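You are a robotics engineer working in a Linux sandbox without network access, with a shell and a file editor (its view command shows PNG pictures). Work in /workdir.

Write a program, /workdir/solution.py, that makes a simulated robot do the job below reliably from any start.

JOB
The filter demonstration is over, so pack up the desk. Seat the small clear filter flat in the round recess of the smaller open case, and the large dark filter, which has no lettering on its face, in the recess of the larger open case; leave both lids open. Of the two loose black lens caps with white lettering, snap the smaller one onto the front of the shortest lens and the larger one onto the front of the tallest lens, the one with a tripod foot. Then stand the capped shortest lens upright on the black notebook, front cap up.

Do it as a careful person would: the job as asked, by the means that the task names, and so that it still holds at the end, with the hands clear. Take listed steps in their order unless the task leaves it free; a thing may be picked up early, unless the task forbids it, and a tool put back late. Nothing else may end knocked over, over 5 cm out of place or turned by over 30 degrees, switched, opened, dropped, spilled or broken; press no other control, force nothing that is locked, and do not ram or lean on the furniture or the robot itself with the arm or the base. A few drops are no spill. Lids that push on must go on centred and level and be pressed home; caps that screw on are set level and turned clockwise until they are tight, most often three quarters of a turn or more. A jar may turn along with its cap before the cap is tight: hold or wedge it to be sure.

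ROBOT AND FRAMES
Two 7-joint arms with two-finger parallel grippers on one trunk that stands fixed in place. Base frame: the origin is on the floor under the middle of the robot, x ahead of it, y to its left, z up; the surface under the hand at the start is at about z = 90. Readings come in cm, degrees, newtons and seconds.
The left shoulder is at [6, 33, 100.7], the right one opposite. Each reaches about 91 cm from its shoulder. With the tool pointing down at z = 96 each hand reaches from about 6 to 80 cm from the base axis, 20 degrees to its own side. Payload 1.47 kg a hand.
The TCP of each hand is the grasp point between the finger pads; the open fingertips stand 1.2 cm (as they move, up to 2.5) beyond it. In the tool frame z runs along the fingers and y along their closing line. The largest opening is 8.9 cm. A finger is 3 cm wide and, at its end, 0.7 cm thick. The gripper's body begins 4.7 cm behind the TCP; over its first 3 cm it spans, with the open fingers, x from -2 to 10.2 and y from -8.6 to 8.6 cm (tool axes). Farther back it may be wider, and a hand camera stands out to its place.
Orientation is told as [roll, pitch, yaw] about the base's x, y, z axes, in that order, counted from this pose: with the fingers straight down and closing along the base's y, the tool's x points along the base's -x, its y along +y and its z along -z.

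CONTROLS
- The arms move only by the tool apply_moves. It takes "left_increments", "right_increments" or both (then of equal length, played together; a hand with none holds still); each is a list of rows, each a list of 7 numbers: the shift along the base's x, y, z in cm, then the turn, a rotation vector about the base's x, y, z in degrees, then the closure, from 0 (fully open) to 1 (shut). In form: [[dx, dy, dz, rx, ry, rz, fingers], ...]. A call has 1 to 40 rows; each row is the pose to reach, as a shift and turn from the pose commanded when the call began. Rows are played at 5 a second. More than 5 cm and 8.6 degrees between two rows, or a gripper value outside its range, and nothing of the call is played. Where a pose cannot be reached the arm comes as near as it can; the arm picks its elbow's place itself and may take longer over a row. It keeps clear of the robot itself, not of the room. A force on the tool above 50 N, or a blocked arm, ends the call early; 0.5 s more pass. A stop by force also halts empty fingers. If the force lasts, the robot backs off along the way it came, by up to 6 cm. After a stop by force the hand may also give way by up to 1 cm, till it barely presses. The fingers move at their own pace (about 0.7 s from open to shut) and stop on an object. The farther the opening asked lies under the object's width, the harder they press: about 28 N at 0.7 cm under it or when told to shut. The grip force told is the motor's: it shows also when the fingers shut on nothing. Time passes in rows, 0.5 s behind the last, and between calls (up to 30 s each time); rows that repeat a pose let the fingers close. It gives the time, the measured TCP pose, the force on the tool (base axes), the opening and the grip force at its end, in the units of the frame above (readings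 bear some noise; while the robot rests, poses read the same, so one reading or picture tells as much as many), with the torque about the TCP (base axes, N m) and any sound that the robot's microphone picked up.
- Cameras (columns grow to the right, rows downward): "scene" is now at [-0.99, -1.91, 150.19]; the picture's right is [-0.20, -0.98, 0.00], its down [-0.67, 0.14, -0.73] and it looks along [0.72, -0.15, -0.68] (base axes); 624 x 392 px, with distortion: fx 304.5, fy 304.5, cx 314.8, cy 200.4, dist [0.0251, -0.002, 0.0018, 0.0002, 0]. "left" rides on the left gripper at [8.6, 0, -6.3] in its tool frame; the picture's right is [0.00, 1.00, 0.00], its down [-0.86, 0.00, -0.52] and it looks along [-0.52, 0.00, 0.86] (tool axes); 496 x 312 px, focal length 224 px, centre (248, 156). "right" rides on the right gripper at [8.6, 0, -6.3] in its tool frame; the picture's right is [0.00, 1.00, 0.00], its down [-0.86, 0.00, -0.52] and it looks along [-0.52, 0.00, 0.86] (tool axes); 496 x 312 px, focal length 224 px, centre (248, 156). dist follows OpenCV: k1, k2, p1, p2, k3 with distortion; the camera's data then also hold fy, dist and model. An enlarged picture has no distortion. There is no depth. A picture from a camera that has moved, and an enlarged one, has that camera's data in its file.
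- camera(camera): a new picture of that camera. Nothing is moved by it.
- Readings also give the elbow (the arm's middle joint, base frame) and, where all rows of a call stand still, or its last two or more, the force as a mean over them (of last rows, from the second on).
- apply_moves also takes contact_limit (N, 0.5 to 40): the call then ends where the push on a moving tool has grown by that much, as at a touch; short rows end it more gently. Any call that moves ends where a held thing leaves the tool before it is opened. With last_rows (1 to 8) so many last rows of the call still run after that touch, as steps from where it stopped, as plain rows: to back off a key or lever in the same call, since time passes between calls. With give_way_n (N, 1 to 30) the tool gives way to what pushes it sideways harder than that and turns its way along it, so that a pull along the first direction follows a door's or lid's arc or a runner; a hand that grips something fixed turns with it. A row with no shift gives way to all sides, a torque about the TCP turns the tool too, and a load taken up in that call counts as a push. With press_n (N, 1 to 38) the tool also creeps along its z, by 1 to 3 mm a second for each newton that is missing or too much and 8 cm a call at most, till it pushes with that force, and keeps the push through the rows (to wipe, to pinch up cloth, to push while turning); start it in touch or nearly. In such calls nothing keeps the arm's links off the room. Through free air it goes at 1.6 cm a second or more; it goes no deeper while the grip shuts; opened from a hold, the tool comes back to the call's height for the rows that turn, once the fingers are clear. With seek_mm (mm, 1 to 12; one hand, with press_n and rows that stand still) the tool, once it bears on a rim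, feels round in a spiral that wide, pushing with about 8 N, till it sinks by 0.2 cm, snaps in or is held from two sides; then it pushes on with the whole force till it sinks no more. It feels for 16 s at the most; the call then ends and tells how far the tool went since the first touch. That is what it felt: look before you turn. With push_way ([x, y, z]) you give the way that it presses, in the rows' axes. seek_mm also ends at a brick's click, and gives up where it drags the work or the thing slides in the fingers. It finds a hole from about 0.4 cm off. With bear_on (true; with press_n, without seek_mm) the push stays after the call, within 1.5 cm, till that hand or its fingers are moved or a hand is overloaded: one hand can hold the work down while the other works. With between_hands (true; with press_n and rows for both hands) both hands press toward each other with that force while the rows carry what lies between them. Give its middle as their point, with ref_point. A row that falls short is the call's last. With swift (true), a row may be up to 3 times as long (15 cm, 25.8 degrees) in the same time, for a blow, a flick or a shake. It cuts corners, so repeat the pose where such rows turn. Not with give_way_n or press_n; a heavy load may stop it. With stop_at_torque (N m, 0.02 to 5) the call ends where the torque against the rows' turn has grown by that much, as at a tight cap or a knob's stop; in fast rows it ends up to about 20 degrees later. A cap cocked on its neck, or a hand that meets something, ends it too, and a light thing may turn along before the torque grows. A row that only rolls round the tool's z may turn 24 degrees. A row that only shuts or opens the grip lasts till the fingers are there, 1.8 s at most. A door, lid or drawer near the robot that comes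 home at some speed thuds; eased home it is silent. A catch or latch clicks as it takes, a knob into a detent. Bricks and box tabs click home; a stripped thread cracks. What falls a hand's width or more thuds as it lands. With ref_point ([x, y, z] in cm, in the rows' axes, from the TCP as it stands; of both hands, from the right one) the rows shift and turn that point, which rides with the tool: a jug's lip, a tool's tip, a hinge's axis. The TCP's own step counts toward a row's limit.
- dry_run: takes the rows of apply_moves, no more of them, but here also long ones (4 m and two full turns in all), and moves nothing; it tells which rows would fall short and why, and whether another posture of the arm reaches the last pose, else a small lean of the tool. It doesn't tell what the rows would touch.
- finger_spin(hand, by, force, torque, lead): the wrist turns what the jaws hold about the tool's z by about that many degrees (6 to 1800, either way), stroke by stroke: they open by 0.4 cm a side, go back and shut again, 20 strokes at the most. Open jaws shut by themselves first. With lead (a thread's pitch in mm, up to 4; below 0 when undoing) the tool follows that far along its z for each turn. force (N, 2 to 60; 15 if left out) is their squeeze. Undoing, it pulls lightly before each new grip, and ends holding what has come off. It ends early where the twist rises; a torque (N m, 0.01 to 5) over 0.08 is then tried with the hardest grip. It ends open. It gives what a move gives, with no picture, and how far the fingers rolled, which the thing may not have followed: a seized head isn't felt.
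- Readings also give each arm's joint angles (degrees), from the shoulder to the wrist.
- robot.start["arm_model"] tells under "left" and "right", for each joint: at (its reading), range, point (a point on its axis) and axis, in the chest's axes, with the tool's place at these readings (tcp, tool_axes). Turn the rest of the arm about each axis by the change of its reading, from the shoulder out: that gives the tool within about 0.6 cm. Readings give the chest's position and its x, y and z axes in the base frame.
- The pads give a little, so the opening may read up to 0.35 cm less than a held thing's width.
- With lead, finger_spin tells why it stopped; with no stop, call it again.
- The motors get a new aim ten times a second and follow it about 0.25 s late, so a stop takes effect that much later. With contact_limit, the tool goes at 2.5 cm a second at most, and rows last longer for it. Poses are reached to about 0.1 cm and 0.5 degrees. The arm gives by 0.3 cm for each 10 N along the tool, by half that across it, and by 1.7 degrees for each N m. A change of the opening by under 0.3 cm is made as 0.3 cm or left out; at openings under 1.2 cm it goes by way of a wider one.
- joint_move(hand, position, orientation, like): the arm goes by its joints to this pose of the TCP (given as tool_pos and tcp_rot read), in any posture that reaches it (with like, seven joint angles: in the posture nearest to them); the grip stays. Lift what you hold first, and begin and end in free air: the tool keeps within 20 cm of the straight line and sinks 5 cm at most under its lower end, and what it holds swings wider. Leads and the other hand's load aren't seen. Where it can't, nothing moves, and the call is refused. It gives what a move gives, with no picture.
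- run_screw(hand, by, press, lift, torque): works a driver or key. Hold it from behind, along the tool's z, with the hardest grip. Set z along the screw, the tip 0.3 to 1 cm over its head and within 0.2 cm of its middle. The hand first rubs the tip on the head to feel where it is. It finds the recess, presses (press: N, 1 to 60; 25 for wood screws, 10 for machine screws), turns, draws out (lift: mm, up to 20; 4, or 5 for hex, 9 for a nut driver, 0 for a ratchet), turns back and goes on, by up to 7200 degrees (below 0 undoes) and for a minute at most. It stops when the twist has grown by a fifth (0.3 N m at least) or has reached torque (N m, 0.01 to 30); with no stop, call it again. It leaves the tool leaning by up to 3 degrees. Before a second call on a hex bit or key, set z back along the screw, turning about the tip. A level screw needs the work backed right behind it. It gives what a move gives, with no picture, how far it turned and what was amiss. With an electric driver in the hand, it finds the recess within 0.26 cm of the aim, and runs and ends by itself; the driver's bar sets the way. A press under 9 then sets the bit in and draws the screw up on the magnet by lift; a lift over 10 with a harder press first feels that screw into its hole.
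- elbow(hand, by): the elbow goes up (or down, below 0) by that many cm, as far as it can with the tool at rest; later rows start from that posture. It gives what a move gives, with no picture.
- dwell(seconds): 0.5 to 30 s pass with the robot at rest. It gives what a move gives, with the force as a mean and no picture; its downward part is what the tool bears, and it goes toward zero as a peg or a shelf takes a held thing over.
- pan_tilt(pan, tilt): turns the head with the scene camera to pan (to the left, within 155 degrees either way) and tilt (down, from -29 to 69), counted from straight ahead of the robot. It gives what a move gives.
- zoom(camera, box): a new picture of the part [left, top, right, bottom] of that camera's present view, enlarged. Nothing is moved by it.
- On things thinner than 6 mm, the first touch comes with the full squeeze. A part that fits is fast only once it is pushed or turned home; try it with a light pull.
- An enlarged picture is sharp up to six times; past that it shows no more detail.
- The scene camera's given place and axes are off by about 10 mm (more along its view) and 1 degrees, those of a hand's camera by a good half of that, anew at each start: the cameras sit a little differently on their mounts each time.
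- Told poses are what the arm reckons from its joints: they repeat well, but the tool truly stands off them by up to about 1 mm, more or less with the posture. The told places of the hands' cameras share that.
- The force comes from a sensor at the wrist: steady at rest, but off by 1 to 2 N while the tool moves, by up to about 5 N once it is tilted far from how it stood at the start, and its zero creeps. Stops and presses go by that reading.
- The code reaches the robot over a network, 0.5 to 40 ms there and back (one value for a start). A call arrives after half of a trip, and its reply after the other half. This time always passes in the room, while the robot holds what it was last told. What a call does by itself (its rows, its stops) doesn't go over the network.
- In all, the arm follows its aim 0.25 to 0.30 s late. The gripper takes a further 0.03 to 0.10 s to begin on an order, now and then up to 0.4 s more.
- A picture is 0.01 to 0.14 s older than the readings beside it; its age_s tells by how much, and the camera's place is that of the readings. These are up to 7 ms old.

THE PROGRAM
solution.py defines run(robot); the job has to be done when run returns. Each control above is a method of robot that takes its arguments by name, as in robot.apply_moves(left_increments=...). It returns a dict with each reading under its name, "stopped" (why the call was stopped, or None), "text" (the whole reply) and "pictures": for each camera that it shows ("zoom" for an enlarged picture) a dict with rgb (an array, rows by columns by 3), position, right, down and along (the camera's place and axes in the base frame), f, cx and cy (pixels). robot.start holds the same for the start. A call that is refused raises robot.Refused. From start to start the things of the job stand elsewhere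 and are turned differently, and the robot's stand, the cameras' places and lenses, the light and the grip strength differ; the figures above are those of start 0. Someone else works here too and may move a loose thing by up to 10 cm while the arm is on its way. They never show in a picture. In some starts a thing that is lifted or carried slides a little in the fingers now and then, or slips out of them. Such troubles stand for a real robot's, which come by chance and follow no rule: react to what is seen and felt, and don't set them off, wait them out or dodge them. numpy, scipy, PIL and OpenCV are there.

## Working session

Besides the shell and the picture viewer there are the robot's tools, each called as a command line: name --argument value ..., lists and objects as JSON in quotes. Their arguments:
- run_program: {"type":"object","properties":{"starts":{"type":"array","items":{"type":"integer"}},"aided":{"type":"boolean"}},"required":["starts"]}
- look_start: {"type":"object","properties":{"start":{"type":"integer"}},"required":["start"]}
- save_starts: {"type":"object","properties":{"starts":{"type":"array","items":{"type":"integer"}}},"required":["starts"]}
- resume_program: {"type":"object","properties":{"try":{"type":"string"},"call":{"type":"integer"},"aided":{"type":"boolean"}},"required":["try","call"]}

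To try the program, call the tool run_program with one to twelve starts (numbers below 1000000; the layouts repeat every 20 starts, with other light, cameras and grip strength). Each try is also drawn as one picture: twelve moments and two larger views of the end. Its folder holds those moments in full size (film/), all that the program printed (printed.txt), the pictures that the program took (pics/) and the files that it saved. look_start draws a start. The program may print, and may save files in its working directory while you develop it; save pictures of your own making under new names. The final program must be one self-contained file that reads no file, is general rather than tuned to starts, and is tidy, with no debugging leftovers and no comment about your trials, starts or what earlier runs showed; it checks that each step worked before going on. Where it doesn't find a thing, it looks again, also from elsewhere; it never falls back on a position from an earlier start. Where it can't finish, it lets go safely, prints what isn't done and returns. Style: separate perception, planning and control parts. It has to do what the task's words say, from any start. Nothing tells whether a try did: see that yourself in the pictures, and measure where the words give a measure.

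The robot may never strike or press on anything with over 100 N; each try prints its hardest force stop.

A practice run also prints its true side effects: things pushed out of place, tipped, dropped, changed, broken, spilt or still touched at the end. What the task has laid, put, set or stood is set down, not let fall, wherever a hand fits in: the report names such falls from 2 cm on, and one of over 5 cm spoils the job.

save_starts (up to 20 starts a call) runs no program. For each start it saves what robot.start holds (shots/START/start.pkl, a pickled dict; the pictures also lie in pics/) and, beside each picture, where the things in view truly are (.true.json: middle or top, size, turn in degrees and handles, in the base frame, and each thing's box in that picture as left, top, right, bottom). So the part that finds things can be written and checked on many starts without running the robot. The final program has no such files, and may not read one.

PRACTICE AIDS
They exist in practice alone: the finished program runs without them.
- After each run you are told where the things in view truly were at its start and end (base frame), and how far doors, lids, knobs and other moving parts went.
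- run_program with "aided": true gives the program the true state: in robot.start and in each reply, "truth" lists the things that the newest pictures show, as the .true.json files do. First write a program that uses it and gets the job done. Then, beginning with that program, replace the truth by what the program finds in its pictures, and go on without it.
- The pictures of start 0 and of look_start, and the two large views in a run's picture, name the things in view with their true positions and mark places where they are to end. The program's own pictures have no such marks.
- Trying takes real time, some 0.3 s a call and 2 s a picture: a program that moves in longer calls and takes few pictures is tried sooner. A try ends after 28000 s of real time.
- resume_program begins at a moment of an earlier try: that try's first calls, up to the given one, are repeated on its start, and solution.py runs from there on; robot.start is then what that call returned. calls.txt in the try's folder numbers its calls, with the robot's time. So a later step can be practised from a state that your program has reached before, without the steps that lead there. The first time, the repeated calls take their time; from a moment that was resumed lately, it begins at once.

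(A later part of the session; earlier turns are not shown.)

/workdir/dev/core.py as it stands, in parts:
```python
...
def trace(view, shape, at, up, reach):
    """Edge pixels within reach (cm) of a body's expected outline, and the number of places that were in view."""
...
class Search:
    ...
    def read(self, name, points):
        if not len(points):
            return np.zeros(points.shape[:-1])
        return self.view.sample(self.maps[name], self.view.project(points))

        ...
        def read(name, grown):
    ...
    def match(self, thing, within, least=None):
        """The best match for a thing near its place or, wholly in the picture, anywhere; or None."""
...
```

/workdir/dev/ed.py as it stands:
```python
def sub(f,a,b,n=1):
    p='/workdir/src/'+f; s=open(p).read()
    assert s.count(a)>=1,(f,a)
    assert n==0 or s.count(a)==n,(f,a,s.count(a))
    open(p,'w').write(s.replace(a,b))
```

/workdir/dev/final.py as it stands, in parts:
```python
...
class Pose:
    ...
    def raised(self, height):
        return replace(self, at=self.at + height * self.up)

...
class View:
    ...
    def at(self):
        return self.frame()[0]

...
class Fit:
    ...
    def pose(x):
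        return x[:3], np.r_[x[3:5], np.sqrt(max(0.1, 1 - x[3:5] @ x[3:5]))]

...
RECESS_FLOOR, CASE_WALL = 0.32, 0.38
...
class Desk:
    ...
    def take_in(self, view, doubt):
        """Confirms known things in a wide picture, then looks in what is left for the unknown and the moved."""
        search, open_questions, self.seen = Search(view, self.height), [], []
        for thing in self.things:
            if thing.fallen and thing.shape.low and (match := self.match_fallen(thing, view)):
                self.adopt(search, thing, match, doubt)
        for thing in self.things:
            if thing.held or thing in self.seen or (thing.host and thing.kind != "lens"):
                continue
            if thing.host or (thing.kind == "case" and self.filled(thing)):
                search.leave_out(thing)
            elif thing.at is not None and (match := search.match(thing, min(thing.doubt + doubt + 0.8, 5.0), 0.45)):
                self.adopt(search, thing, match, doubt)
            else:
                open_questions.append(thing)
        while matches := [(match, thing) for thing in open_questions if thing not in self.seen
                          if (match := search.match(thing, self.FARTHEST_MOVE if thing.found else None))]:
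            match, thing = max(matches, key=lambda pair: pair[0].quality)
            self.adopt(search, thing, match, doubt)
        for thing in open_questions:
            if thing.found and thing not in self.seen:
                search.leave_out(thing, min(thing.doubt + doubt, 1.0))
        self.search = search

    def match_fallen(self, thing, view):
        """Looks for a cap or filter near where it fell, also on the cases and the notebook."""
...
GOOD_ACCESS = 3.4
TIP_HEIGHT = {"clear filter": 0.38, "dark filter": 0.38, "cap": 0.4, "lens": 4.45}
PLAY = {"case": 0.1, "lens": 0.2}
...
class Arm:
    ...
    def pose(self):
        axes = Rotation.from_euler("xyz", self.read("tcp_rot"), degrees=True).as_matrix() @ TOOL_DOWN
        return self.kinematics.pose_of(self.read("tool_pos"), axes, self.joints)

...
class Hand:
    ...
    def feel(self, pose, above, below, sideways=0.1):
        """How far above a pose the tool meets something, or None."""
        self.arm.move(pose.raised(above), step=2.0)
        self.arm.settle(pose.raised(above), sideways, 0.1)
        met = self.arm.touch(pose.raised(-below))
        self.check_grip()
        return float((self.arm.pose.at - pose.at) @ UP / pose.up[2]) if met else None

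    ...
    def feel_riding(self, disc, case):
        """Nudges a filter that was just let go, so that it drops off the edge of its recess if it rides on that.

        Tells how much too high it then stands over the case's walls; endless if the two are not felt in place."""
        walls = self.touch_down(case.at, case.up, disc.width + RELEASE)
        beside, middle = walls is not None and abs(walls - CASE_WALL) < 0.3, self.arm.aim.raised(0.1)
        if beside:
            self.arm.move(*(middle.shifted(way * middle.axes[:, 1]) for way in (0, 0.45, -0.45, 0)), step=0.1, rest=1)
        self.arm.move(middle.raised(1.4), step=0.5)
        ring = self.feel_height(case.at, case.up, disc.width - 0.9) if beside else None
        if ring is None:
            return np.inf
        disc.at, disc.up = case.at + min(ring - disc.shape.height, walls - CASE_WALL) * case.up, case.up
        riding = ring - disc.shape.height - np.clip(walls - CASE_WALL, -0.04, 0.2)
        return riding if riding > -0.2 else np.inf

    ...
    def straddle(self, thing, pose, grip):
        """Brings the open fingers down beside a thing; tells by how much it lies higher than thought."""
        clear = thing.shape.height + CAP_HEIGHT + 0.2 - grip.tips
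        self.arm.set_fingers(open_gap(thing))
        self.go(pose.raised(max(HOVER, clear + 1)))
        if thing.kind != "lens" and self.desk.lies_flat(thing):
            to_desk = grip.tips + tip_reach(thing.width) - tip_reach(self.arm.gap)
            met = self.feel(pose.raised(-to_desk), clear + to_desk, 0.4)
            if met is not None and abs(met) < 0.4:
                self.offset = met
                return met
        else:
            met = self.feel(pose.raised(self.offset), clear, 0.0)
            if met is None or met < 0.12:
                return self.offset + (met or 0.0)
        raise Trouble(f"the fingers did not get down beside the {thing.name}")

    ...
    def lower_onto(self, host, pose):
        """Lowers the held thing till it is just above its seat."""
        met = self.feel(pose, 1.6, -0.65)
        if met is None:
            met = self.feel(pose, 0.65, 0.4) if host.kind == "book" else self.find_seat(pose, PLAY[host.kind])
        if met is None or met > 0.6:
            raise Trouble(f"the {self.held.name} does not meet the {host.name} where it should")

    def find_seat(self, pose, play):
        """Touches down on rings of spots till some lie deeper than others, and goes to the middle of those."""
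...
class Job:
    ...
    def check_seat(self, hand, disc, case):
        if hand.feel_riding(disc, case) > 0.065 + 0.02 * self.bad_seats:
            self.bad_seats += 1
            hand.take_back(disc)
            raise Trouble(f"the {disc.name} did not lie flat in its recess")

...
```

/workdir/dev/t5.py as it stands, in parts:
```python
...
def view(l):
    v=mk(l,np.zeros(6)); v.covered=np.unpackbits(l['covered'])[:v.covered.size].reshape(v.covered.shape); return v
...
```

```bash
cd /workdir && awk '$2>1047 && $2<1058' runs/064_start1100/moves.txt | cut -c1-230; sed -n '1,/TROUBLE/p' runs/064_start1115/trace.txt | tail -7 | cut -c1-170; awk '$2>214 && $2<225' runs/064_start1115/moves.txt | cut -c1-200 | sed 's/stopped.*/STOP/'
cat > dev/probes.py <<'EOF'
import glob,re
rows=[]
for f in sorted(glob.glob('/workdir/runs/0[5-9]*_start*/trace.txt')):
    try: mv=open(f.replace('trace.txt','moves.txt')).read().split('\n')
    except FileNotFoundError: continue
    if '/063' in f: continue
    for l in open(f):
        m=re.match(r'(\d+)s #\d+ probe (\w+) filter (\S+) (\S+)',l)
        if m and m[4]!='None':
            t=int(m[1]); k='uv' if m[2]=='clear' else 'pol'
            x=[r for r in mv if r and t-1.2<float(r.split()[1])<t+0.6]
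            q=re.search(k+r':\[.*?\]t(\d+)z\[(\S+) (\S+)\]',x[-1])
            rows.append((int(q[1])>0 or float(q[3])>(91.05 if k=='uv' else 90.85),k,float(m[3])-.38,float(m[4])-(.67 if k=='uv' else .72)))
for r in (0,1):
  for k in('uv','pol'): print('riding' if r else 'seated',k,' '.join(f'{w:.2f}/{g:.2f}' for a,b,w,g in sorted(rows,key=lambda x:x[3]) if a==r and b==k))
EOF
python3 dev/probes.py
```

```text
692 1047.9 r 2 [46.95, -42.85, 98.17] 7.37 F [-1.1, 0.1, -2.3] cap58:[46.9 -42.8 97.8]t1z[97.4 98.2]  
693 1051.0 r 12 [32.84, -20.02, 99.57] 7.37 F [-0.6, 0.3, -2.7] cap58:[32.9 -20.1 99.2]t0z[98.8 99.6]  
694 1051.7 r 1 [32.84, -20.03, 99.57] 7.37 F [-0.4, 0.4, -2.6] cap58:[32.9 -20.1 99.2]t0z[98.8 99.6]  
695 1054.3 r 20 conta=2.0 [32.84, -20.07, 98.77] 6.96 F [-0.5, 0.3, -2.6] cap58:[32.9 -20.1 97.7]t1z[97.3 98.2] stopped in row 10 (right hand): the force on the tool changed by as mu 
696 1055.4 r 2 [32.78, -20.03, 98.78] 7.89 F [-0.8, -0.2, 0.4] cap58:[32.7 -20.0 96.5]t0z[96.1 96.9]  
697 1056.5 r 3 [32.82, -20.03, 99.57] 7.89 F [-0.5, 0.1, 0.4] cap58:[32.7 -20.0 96.5]t0z[96.1 96.9]  
698 1057.5 r 2 [32.77, -20.05, 102.13] 7.89 F [-1.2, 0.3, 0.2] cap58:[32.7 -20.0 96.5]t0z[96.1 96.9]  
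208s #29 go left [((34.4), (8.8), (100.4), 77), ((32.2), (6.1), (100.4), 207), ((32.2), (6.1), (98.4), 207)]
213s #30 confirmed dark filter [33.9 6.9 t7 z90.0 y-90.0] (-0.01,-0.01,90.71 t8.7 s0.92 v1.00)
214s #30 go left [((32.2), (6.1), (98.4), 207), ((34.9), (7.6), (98.4), 207), ((34.9), (7.6), (96.1), 207)]
217s #30 settled 0 [ 0.08 -0.06  0.03]
221s #30 settled 0 [-0.02 -0.07 -0.02]
222s #30 gripped dark filter left 6.96 0.6
224s #30 TROUBLE the fingers missed the dark filter
121 214.3 l 2 [32.19, 6.13, 98.49] 8.88 F [-0.5, 0.3, -0.3] pol:[33.9 6.9 90.9]t7z[90.0 91.7]  
122 216.1 l 6 [34.88, 7.63, 96.06] 8.88 F [-0.5, 0.5, -0.4] pol:[33.9 6.9 90.9]t7z[90.0 91.7]  
123 217.1 l 2 [34.81, 7.58, 93.71] 8.88 F [0.0, 0.4, -0.4] pol:[33.9 6.9 90.9]t7z[90.0 91.7]  
124 219.8 l 11 conta=2.0 [34.91, 7.56, 92.67] 8.88 F [-0.4, 0.6, -0.1] pol:[33.9 6.9 90.9]t7z[90.0 91.7]  
125 220.6 l 1 [34.92, 7.55, 92.69] 8.88 F [-0.4, 0.5, 0.0] pol:[33.9 6.9 90.9]t7z[90.0 91.7]  
126 222.3 l 2 [34.95, 7.48, 92.82] 6.96 F [-0.4, 1.3, 3.1] pol:[34.3 5.9 90.9]t7z[90.0 91.7] c58:[36.7 13.7 90.7]t5z[90.0 91.4]  
127 223.5 l 2 [34.9, 7.53, 92.68] 8.88 F [-0.4, 0.5, -0.2] pol:[34.5 5.7 90.9]t7z[90.0 91.7] c58:[36.8 13.5 90.7]t5z[90.0 91.4]  
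128 224.7 l 3 [34.88, 7.53, 93.51] 8.88 F [-0.5, 0.2, -0.6] pol:[34.5 5.7 90.9]t7z[90.0 91.7] c58:[36.8 13.5 90.7]t5z[90.0 91.4]  
seated uv -0.09/-0.09 -0.07/-0.07 -0.07/-0.04 -0.06/-0.03 -0.03/-0.03 -0.05/-0.02 -0.04/-0.02 -0.02/-0.02 -0.06/-0.02 -0.02/-0.02 -0.04/-0.02 -0.05/-0.02 -0.02/-0.02 0.00/-0.01 -0.02/-0.01 -0.04/-0.01 -0.02/0.00 -0.01/0.00 0.01/0.01 -0.03/0.01 -0.01/0.02 0.02/0.02
seated pol -0.07/-0.03 -0.07/-0.02 -0.04/-0.02 -0.04/-0.01 -0.05/-0.01 -0.04/-0.01 -0.03/0.00 -0.04/0.00 -0.07/0.00 -0.03/0.00 -0.02/0.01 -0.03/0.02 -0.04/0.02 -0.05/0.02 -0.02/0.02 -0.03/0.03 -0.05/0.03 -0.07/0.03 0.00/0.04 0.00/0.04 -0.02/0.04 0.00/0.05 0.01/0.06
riding uv -0.04/0.09 -0.03/0.10 0.01/0.15
riding pol -0.02/0.07 -0.03/0.08 -0.05/0.08 -0.03/0.09 -0.01/0.10 -0.03/0.11 0.00/0.12 0.02/0.13 0.02/0.14
```

```bash
cd /workdir && grep -hE "confirmed (dark|clear) filter" runs/0[4-6]*/trace.txt | grep -vE "t0 z90.0" | sed -E 's/.*confirmed (.)[a-z]* filter \[[-0-9.]+ [-0-9.]+ (t[0-9]+) (z[0-9.]+) .*,([0-9.]+) (t[0-9.]+) .*/\1 \2 \3 est \4 \5/' | sort | uniq -c | head -50
```

```text
      1 c t0 z90.3 est 90.37 t16.2
      1 c t11 z89.9 est 90.49 t11.1
      1 d t0 z90.3 est 90.69 t1.2
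      1 d t0 z90.3 est 90.70 t6.7
      1 d t0 z90.7 est 90.59 t1.0
      1 d t0 z90.7 est 90.60 t0.8
      1 d t0 z90.7 est 90.60 t1.3
      1 d t0 z90.7 est 90.61 t0.6
      1 d t0 z90.7 est 90.64 t1.1
      1 d t0 z90.7 est 90.64 t1.3
      1 d t0 z90.7 est 90.65 t0.9
      2 d t0 z90.7 est 90.66 t0.7
      1 d t0 z90.7 est 90.67 t0.7
      1 d t0 z90.7 est 90.68 t1.3
      1 d t0 z90.7 est 90.70 t2.2
      1 d t0 z90.7 est 90.72 t1.5
      1 d t0 z90.7 est 90.73 t0.9
      1 d t0 z90.7 est 90.74 t0.8
      1 d t0 z90.7 est 90.74 t1.3
      1 d t4 z89.9 est 90.29 t4.7
      1 d t4 z89.9 est 90.30 t4.4
      1 d t4 z89.9 est 90.36 t3.8
      1 d t6 z89.9 est 90.30 t7.3
      1 d t6 z90.0 est 90.25 t7.4
      1 d t6 z90.0 est 90.26 t6.9
      1 d t6 z90.0 est 90.31 t7.7
      1 d t6 z90.0 est 90.36 t7.2
      1 d t6 z90.0 est 90.38 t6.2
      1 d t7 z89.8 est 90.43 t7.9
      1 d t7 z89.9 est 90.43 t6.4
      1 d t7 z90.0 est 90.62 t7.1
      1 d t7 z90.0 est 90.66 t8.3
      1 d t7 z90.0 est 90.71 t8.7
      1 d t8 z89.9 est 90.41 t9.1
```

```bash
cd /workdir && sed -n '1,/mount height/p' runs/064_start1103/trace.txt | grep -E "seen|mount|TROUBLE|go" | cut -c1-150 | awk 'NR<12 || /TROUBLE/ {print; f=/TROUBLE/?1:f; next} f&&n++<14'
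```

```text
11s #1 seen short lens 1.00 [54.59 -8.08 90.  ] 0 MOVED
11s #1 seen large cap 1.00 [44.48 32.53 90.  ] 0 MOVED
11s #1 seen dark filter 1.00 [45.55  4.94 90.  ] 0 MOVED
11s #1 seen small cap 1.00 [ 43.52 -10.95  90.  ] 0 MOVED
11s #1 seen clear filter 0.95 [38.79 14.36 90.  ] 0 MOVED
11s #1 seen small case 0.87 [60.97 14.14 90.32] 130 MOVED
11s #1 seen notebook 0.80 [ 58.86 -25.23  90.  ] 0 MOVED
11s #1 seen tall lens 0.66 [57.85 32.46 90.  ] 279 MOVED
20s #2 seen small case 0.98 [59.32 16.4  90.32] 130 
20s #2 seen short lens 0.80 [52.95 -5.45 90.  ] 0 
20s #2 seen dark filter 1.00 [44.22  7.22 90.  ] 0 
86s #9 TROUBLE the left hand finds no clear way
86s #9 go left [((51.1), (9.9), (123.0), 274), ((46.0), (12.5), (123.0), 274), ((46.0), (12.5), (123.0), 274)]
94s #10 seen notebook 0.39 [ 57.39 -18.46  89.98] -2 
94s #10 seen tall lens 0.75 [57.16 34.43 89.98] 270 
94s #10 seen large case 1.00 [59.37  7.18 90.3 ] 0 
94s #10 seen small case 0.96 [59.65 16.32 90.3 ] 130 
94s #10 seen short lens 0.99 [53.38 -5.76 89.98] 0 
94s #10 seen large cap 1.00 [43.4  34.61 89.98] 0 
94s #10 seen dark filter 1.00 [44.47  6.97 89.98] 0 
94s #10 seen small cap 1.00 [42.56 -8.83 89.98] 0 
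94s #10 seen clear filter 0.65 [37.86 16.33 89.98] 0 
97s #10 go left [((49.4), (20.9), (123.0), 43), ((55.3), (19.3), (123.0), 43), ((61.1), (17.7), (105.5), 43)]
100s #11 go left [((61.1), (17.7), (105.5), 43), ((60.6), (18.1), (105.5), 63), ((60.6), (18.1), (97.5), 63)]
102s #12 go left [((60.6), (18.1), (105.5), 63), ((57.7), (16.9), (105.5), 163), ((57.7), (16.9), (105.5), 163)]
107s #13 go left [((57.7), (16.9), (105.5), 163), ((63.5), (15.1), (105.5), 163), ((63.5), (15.1), (97.5), 163)]
392s #56 TROUBLE the clear filter has been moved
478s #69 TROUBLE the fingers missed the clear filter
```

```bash
cd /workdir/dev && cat > /tmp/e4.py <<'EOF'
from ed import sub
sub('e_hand.py','np.clip(walls - CASE_WALL, -0.04, 0.2)','max(walls - CASE_WALL, 0.0)')
sub('f_job.py','> 0.065 + 0.02 * self.bad_seats','> 0.06 + 0.02 * self.bad_seats')
sub('b2_things.py','''        self.search = search

    def match_fallen''','''        if view.at[2] > self.height + 28:
            self.search = search

    def match_fallen''')
sub('e_hand.py','''            met = self.feel(pose.raised(self.offset), clear, 0.0)
            if met is None or met < 0.12:
                return self.offset + (met or 0.0)
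''','''            met = self.feel(pose.raised(self.offset), clear, 0.1)
            if met is None or met < 0.12:
                return self.offset + (-0.1 if met is None else met)
''')
sub('c_plan.py','"lens": 4.45}','"lens": 4.55}')
sub('e_hand.py','''        """Lowers the held thing till it is just above its seat."""
        met = self.feel(pose, 1.6, -0.65)
        if met is None:
            met = self.feel(pose, 0.65, 0.4) if host.kind == "book" else self.find_seat(pose, PLAY[host.kind])
        if met is None or met > 0.6:
''','''        """Lowers the held thing onto the notebook, or till it is just above its seat."""
        if host.kind == "book":
            met, highest = self.feel(pose, 2.0, 0.5), 1.2
        else:
            met, highest = self.feel(pose, 1.6, -0.65) or self.find_seat(pose, PLAY[host.kind]), 0.6
        if met is None or met > highest:
''')
EOF
PYTHONPATH=. python3 /tmp/e4.py; cd /workdir; bash dev/build.sh; python3 dev/lint.py dev/final.py; grep -n "check_stand" -A8 src/f_job.py | tail -9; grep -n "def let_go" -A7 src/e_hand.py; cat src/b1_views.py
```

```text
unused def run 2305
undefined set()
228:    def check_stand(self, hand, lens, book):
229-        hand.draw_back()
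230-        met = hand.feel_height(flat(lens.at) + (book.top[2] + lens.shape.height + CAP_HEIGHT) * UP, UP, TOUCH_GAP)
231-        note("lens top", met)
232-        if met is None or not -0.25 < met < 0.5:
233-            raise Trouble(f"the {lens.name} does not stand capped on the {book.name}")
234-
235-    def attempt(self, step, *things):
236-        """Repeats a step till it works; after any trouble the hands are freed and things are looked at anew."""
453:    def let_go(self, host=None):
454-        """Opens the fingers a little."""
455-        thing, arm = self.held, self.arm
456-        thing.at, thing.up = self.grip.thing_at(arm.pose)
457-        self.held, thing.held, thing.doubt, thing.host = None, False, 0.3, host
458-        arm.set_fingers(thing.width + RELEASE)
459-
460-    def put_down(self, near):
# ======================================================================================
# Perception: pictures
# ======================================================================================

class Mount:
    """How a camera truly sits against its told place: a shift (cm) and a turn (rad) in its own axes.

    The gains undo its colour cast; they bring the desk in a first picture to the colour of wood."""
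    WOOD = np.array([1.0, 0.86, 0.53])

    def __init__(self, picture):
        colours = cv2.GaussianBlur(np.asarray(picture["rgb"], np.float32), (0, 0), 1.5).reshape(-1, 3)
        warmth = colours[:, 0] - colours[:, 2]
        desk = np.median(colours[warmth >= np.percentile(warmth, 95)], axis=0) + 1
        self.error, self.gains = np.zeros(6), np.float32(self.WOOD * desk[0] / desk)


class View:
    """A picture without distortion, and its camera."""

    def __init__(self, picture, mount):
        self.rgb = np.asarray(picture["rgb"], np.float32) * mount.gains
        self.size = self.rgb.shape[1::-1]
        self.f, self.centre = float(picture["f"]), np.array([picture["cx"], picture["cy"]], float) - 0.5
        self.told_at = np.array(picture["position"], float)
        u, _, v = np.linalg.svd(np.array([picture["right"], picture["down"], picture["along"]], float).T)
        self.told_axes, self.mount = u @ v, mount
        self.covered = np.zeros(self.rgb.shape[:2], np.uint8)

    def frame(self, error=None):
        error = self.mount.error if error is None else error
        return self.told_at + self.told_axes @ error[:3], self.told_axes @ Rotation.from_rotvec(error[3:]).as_matrix()

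    @property
    def at(self):
        return self.frame()[0]

    def depth(self, points):
        at, axes = self.frame()
        return (points - at) @ axes[:, 2]

    def project(self, points):
        at, axes = self.frame()
        local = (points - at) @ axes
        return self.centre + self.f * local[..., :2] / np.maximum(local[..., 2:], 0.5)

    def shows(self, points):
        return bool((np.abs(self.project(points) - self.centre) < self.centre).all())

    def rays(self, pixels, error=None):
        at, axes = self.frame(error)
        return at, np.concatenate([(pixels - self.centre) / self.f, np.ones_like(pixels[..., :1])], -1) @ axes.T

    def on_plane(self, pixels, z):
        at, rays = self.rays(np.asarray(pixels, float))
        return at + rays * ((z - at[2]) / rays[..., 2:])

    def sample(self, image, pixels, outside=np.nan):
        """Values of an image (of this picture's size) at pixels given as an array [..., n, 2]."""
        grid = np.clip(pixels, -9, 9999).reshape(-1, pixels.shape[-2], 2).astype(np.float32)
        values = [cv2.remap(image, part, None, cv2.INTER_LINEAR, borderMode=cv2.BORDER_CONSTANT,
                            borderValue=(outside,) * 4) for part in np.array_split(grid, len(grid) // 30000 + 1)]
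        return np.concatenate(values).reshape(pixels.shape[:-1] + image.shape[2:])

    def hull_mask(self, point_sets):
        """The pixels that the convex hulls of some sets of points take up."""
        mask = np.zeros(self.rgb.shape[:2], np.uint8)
        for points in point_sets:
            points = points[self.depth(points) > 0.5]
            if len(points) > 2:
                pixels = np.clip(self.project(points) * 8, -1e5, 1e5).astype(np.int32)
                cv2.fillConvexPoly(mask, cv2.convexHull(pixels), 1, shift=3)
        return mask

    def cover(self, point_sets):
        """Marks what is hidden behind the robot or another body."""
        self.covered |= self.hull_mask(point_sets)


def ball_hulls(balls):
    ring = heading_ring(8)
    sphere = np.vstack([ring, ring[:, ::-1], ring[:, [0, 2, 1]]])
    return [ball[:3] + 1.1 * ball[3] * sphere for ball in balls]


def finger_hulls(pose, gap):
    """What the fingers hide, as sets of points."""
    tip = tip_reach(gap)
    return [pose.at + np.array([(x, side * y, z) for x in (-1.75, 1.75) for y in (gap / 2 - 0.2, gap / 2 + thick)
                                for z in (tip - back, tip - 5)]) @ pose.axes.T
            for side in (-1, 1) for thick, back in ((0.95, -0.2), (1.7, 0.8))]


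# ======================================================================================
# Perception: fitting round bodies to their outlines
# ======================================================================================

class Shape:
    """A body of revolution, from (height, radius) pairs.  A hollow one is a light patch seen through a dark wall.

    A low one is hugged by its shadow, from which only the wood's colour tells it."""

    def __init__(self, profile, hollow=False):
        self.corners, self.hollow = np.array(profile, float), hollow
        self.profile = np.vstack([np.linspace(a, b, int(abs(b[0] - a[0]) / 0.3) + 2)
                                  for a, b in zip(self.corners, self.corners[1:])])
        self.height, self.radius = self.corners[:, 0].max(), self.corners[:, 1].max()
        self.low = self.height < 1 and not hollow

    def circles(self, at, up=UP, grown=0.0):
        around = heading_ring(72) @ leaning(up).T
        return [at + z * up + (r + grown) * around for z, r in self.corners]

    def hulls(self, at, up=UP, grown=0.0):
        circles = self.circles(at, up, grown)
        return [np.vstack(pair) for pair in zip(circles, circles[1:])]

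    def mask(self, view, at, up=UP):
        if self.hollow:
            return np.minimum.reduce([view.hull_mask([circle]) for circle in self.circles(at, up)])
        return view.hull_mask(self.hulls(at, up))

    def miss(self, origin, rays, at, up):
        """How far each ray passes outside the outline."""
        axes = leaning(up)
        origin, rays = (origin - at) @ axes, rays @ axes
        along = (self.profile[:, 0] - origin[2]) / rays[:, 2:]
        beyond = np.hypot(origin[0] + along * rays[:, :1], origin[1] + along * rays[:, 1:2]) - self.profile[:, 1]
        return beyond.max(1) if self.hollow else beyond.min(1)


def heading_ring(count):
    angles = np.linspace(0, 2 * np.pi, count, endpoint=False)
    return np.column_stack([np.cos(angles), np.sin(angles), np.zeros(count)])


EDGE_POINTS, EDGE_FLOOR, EDGE_STEP = 160, 70.0, 0.15
WARMTH, WARMTH_FLOOR = 3.0, 15.0


def trace(view, shape, at, up, reach):
    """Edge pixels within reach (cm) of a body's expected outline, and the number of places that were in view."""
    contours, _ = cv2.findContours(shape.mask(view, at, up), cv2.RETR_EXTERNAL, cv2.CHAIN_APPROX_NONE)
    line = max(contours, key=len)[:, 0].astype(float) if contours else np.empty((0, 2))
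    if len(line) < 30:
        return np.empty((0, 2)), 0
    line = gaussian_filter1d(line, max(1.5, len(line) / 200), axis=0, mode="wrap")
    along = np.roll(line, -1, 0) - np.roll(line, 1, 0)
    picked = np.linspace(0, len(line), EDGE_POINTS, endpoint=False).astype(int)
    line, along = line[picked], along[picked] / np.linalg.norm(along[picked], axis=1, keepdims=True)
    lighter = along[:, ::-1] * ([1, -1] if shape.hollow else [-1, 1])

    span = max(1.5, reach * view.f / view.depth(at + shape.height * up))
    offsets = np.arange(-np.ceil(span) - 3, np.ceil(span) + 3.1, 0.5)
    pixels = line[:, None] + offsets[:, None] * lighter[:, None]
    colours = np.where(view.covered[..., None] > 0, np.nan, view.rgb).astype(np.float32)
    strips = np.mean([view.sample(colours, pixels + side * along[:, None]) for side in (-1, 0, 1)], 0)
    seen = ~np.isnan(strips).any((1, 2))
    if not seen.any():
        return np.empty((0, 2)), 0
    line, lighter = line[seen], lighter[seen]
    red, green, blue = np.moveaxis(gaussian_filter1d(strips[seen], 1.0, axis=1), -1, 0)
    light, warmth = (red + green) / 2, np.maximum(red - blue, 0) * shape.low
    level = np.log(light + EDGE_FLOOR) + WARMTH * warmth / (red + blue + WARMTH_FLOOR)

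    rows = np.arange(len(line))[:, None]
    rise = (level[:, 6:] - level[:, :-6])[:, 3:-3]
    best = (rise * (1 - 0.3 * (offsets[6:-6] / offsets[-7]) ** 2)).argmax(1)
    near = best[:, None] + 6 + np.arange(-4, 5)
    slope = np.maximum(np.gradient(light + 2 * warmth, axis=1)[rows, near], 0) ** 2
    found = (slope * offsets[near]).sum(1) / (slope.sum(1) + 1e-9)
    sharp = rise[rows[:, 0], best] > EDGE_STEP
    return (line + found[:, None] * lighter)[sharp], int(seen.sum())


@dataclass(frozen=True)
class Fit:
    """A round body's pose, the share of its outline in view, and the least share of that in any view that fits."""
    at: np.ndarray
    up: np.ndarray
    seen: float = 0.0
    support: float = 0.0


def fit(shape, views, at, up=UP, height=0.02, tilt=0.05, reaches=(0.6, 0.3, 0.12, 0.08), mount=None):
    """Fits a body to its outlines.  Its height and tilt may be off by about so much; a given mount is fitted too."""
    prior = np.r_[at, up[:2], np.zeros(6 if mount else 0)]
    spread = np.r_[9, 9, height, [np.radians(tilt)] * 2, [0.6] * 3, [0.012] * 3][:len(prior)]
    state = np.r_[at, up[:2], mount.error if mount else []]

    def pose(x):
        return x[:3], np.r_[x[3:5], np.sqrt(max(0.1, 1 - x[3:5] @ x[3:5]))]

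    def misses(x):
        return np.concatenate([shape.miss(*view.rays(edge, x[5:] if mount else None), *pose(x))
                               for view, (edge, _) in zip(views, traces)])

    for reach in reaches:
        traces = [trace(view, shape, *pose(state), reach) for view in views]
        if sum(len(edge) for edge, _ in traces) < 20:
            return Fit(at, up)
        for scale in (reach / 2, reach / 4, reach / 6, reach / 6):
            miss = misses(state)
            slopes = np.column_stack([(misses(state + 1e-4 * step) - miss) / 1e-4 for step in np.eye(len(state))])
            weighted = slopes.T / (1 + (miss / scale) ** 2) / max(0.07, reach / 2) ** 2
            state = state - np.linalg.solve(weighted @ slopes + np.diag(spread ** -2),
                                            weighted @ miss + (state - prior) / spread ** 2)
        if mount:
            mount.error = state[5:]
    seen = np.array([count for _, count in traces])
    close = np.split(np.abs(misses(state)) < max(0.1, reaches[-1] / 2), np.cumsum([len(e) for e, _ in traces])[:-1])
    support = min((part.sum() / count for part, count in zip(close, seen) if count > 20), default=0.0)
    return Fit(*pose(state), seen.mean() / EDGE_POINTS, support)
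```

```bash
cd /workdir/dev && PYTHONPATH=. python3 -c "
from ed import sub
sub('e_hand.py','self.feel(pose, 2.0, 0.5), 1.2','self.feel(pose, 1.5, 0.5), 1.2')
"; cd /workdir; bash dev/build.sh; python3 dev/lint.py dev/final.py; awk 'length>120' dev/final.py; grep -n "note(" dev/final.py; grep -n "open(\|pickle\|truth\|import " dev/final.py; cp dev/final.py solution.py; cat dev/ends.py
```

```text
unused def run 2305
undefined set()
9:from dataclasses import dataclass, field, replace
10:from itertools import islice, product
12:import cv2
13:import numpy as np
14:from scipy.ndimage import gaussian_filter1d, maximum_filter
15:from scipy.spatial.transform import Rotation
import sys,glob
from PIL import Image,ImageDraw
ds=sorted(glob.glob(f'/workdir/runs/{sys.argv[1]}_*')); ds=[d for d in ds if len(sys.argv)<3 or d.split('start')[-1] in sys.argv[2:]]
ims=[]
for d in ds:
    fs=sorted(f for f in glob.glob(d+'/film/*.png') if f.split('/')[-1][0].isdigit()); im=Image.open(fs[-1]).convert('RGB'); w,h=im.size
    im=im.crop((0,int(.12*h),w,int(.85*h))).resize((640,int(640*.73*h/w))); ImageDraw.Draw(im).text((4,4),d.split('/')[-1],fill='yellow'); ims.append(im)
cols=3; w,h=ims[0].size; W=Image.new('RGB',(w*cols,h*((len(ims)+cols-1)//cols)))
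for i,im in enumerate(ims): W.paste(im,(w*(i%cols),h*(i//cols)))
W.save('/workdir/view/a.png'); print(W.size)
```

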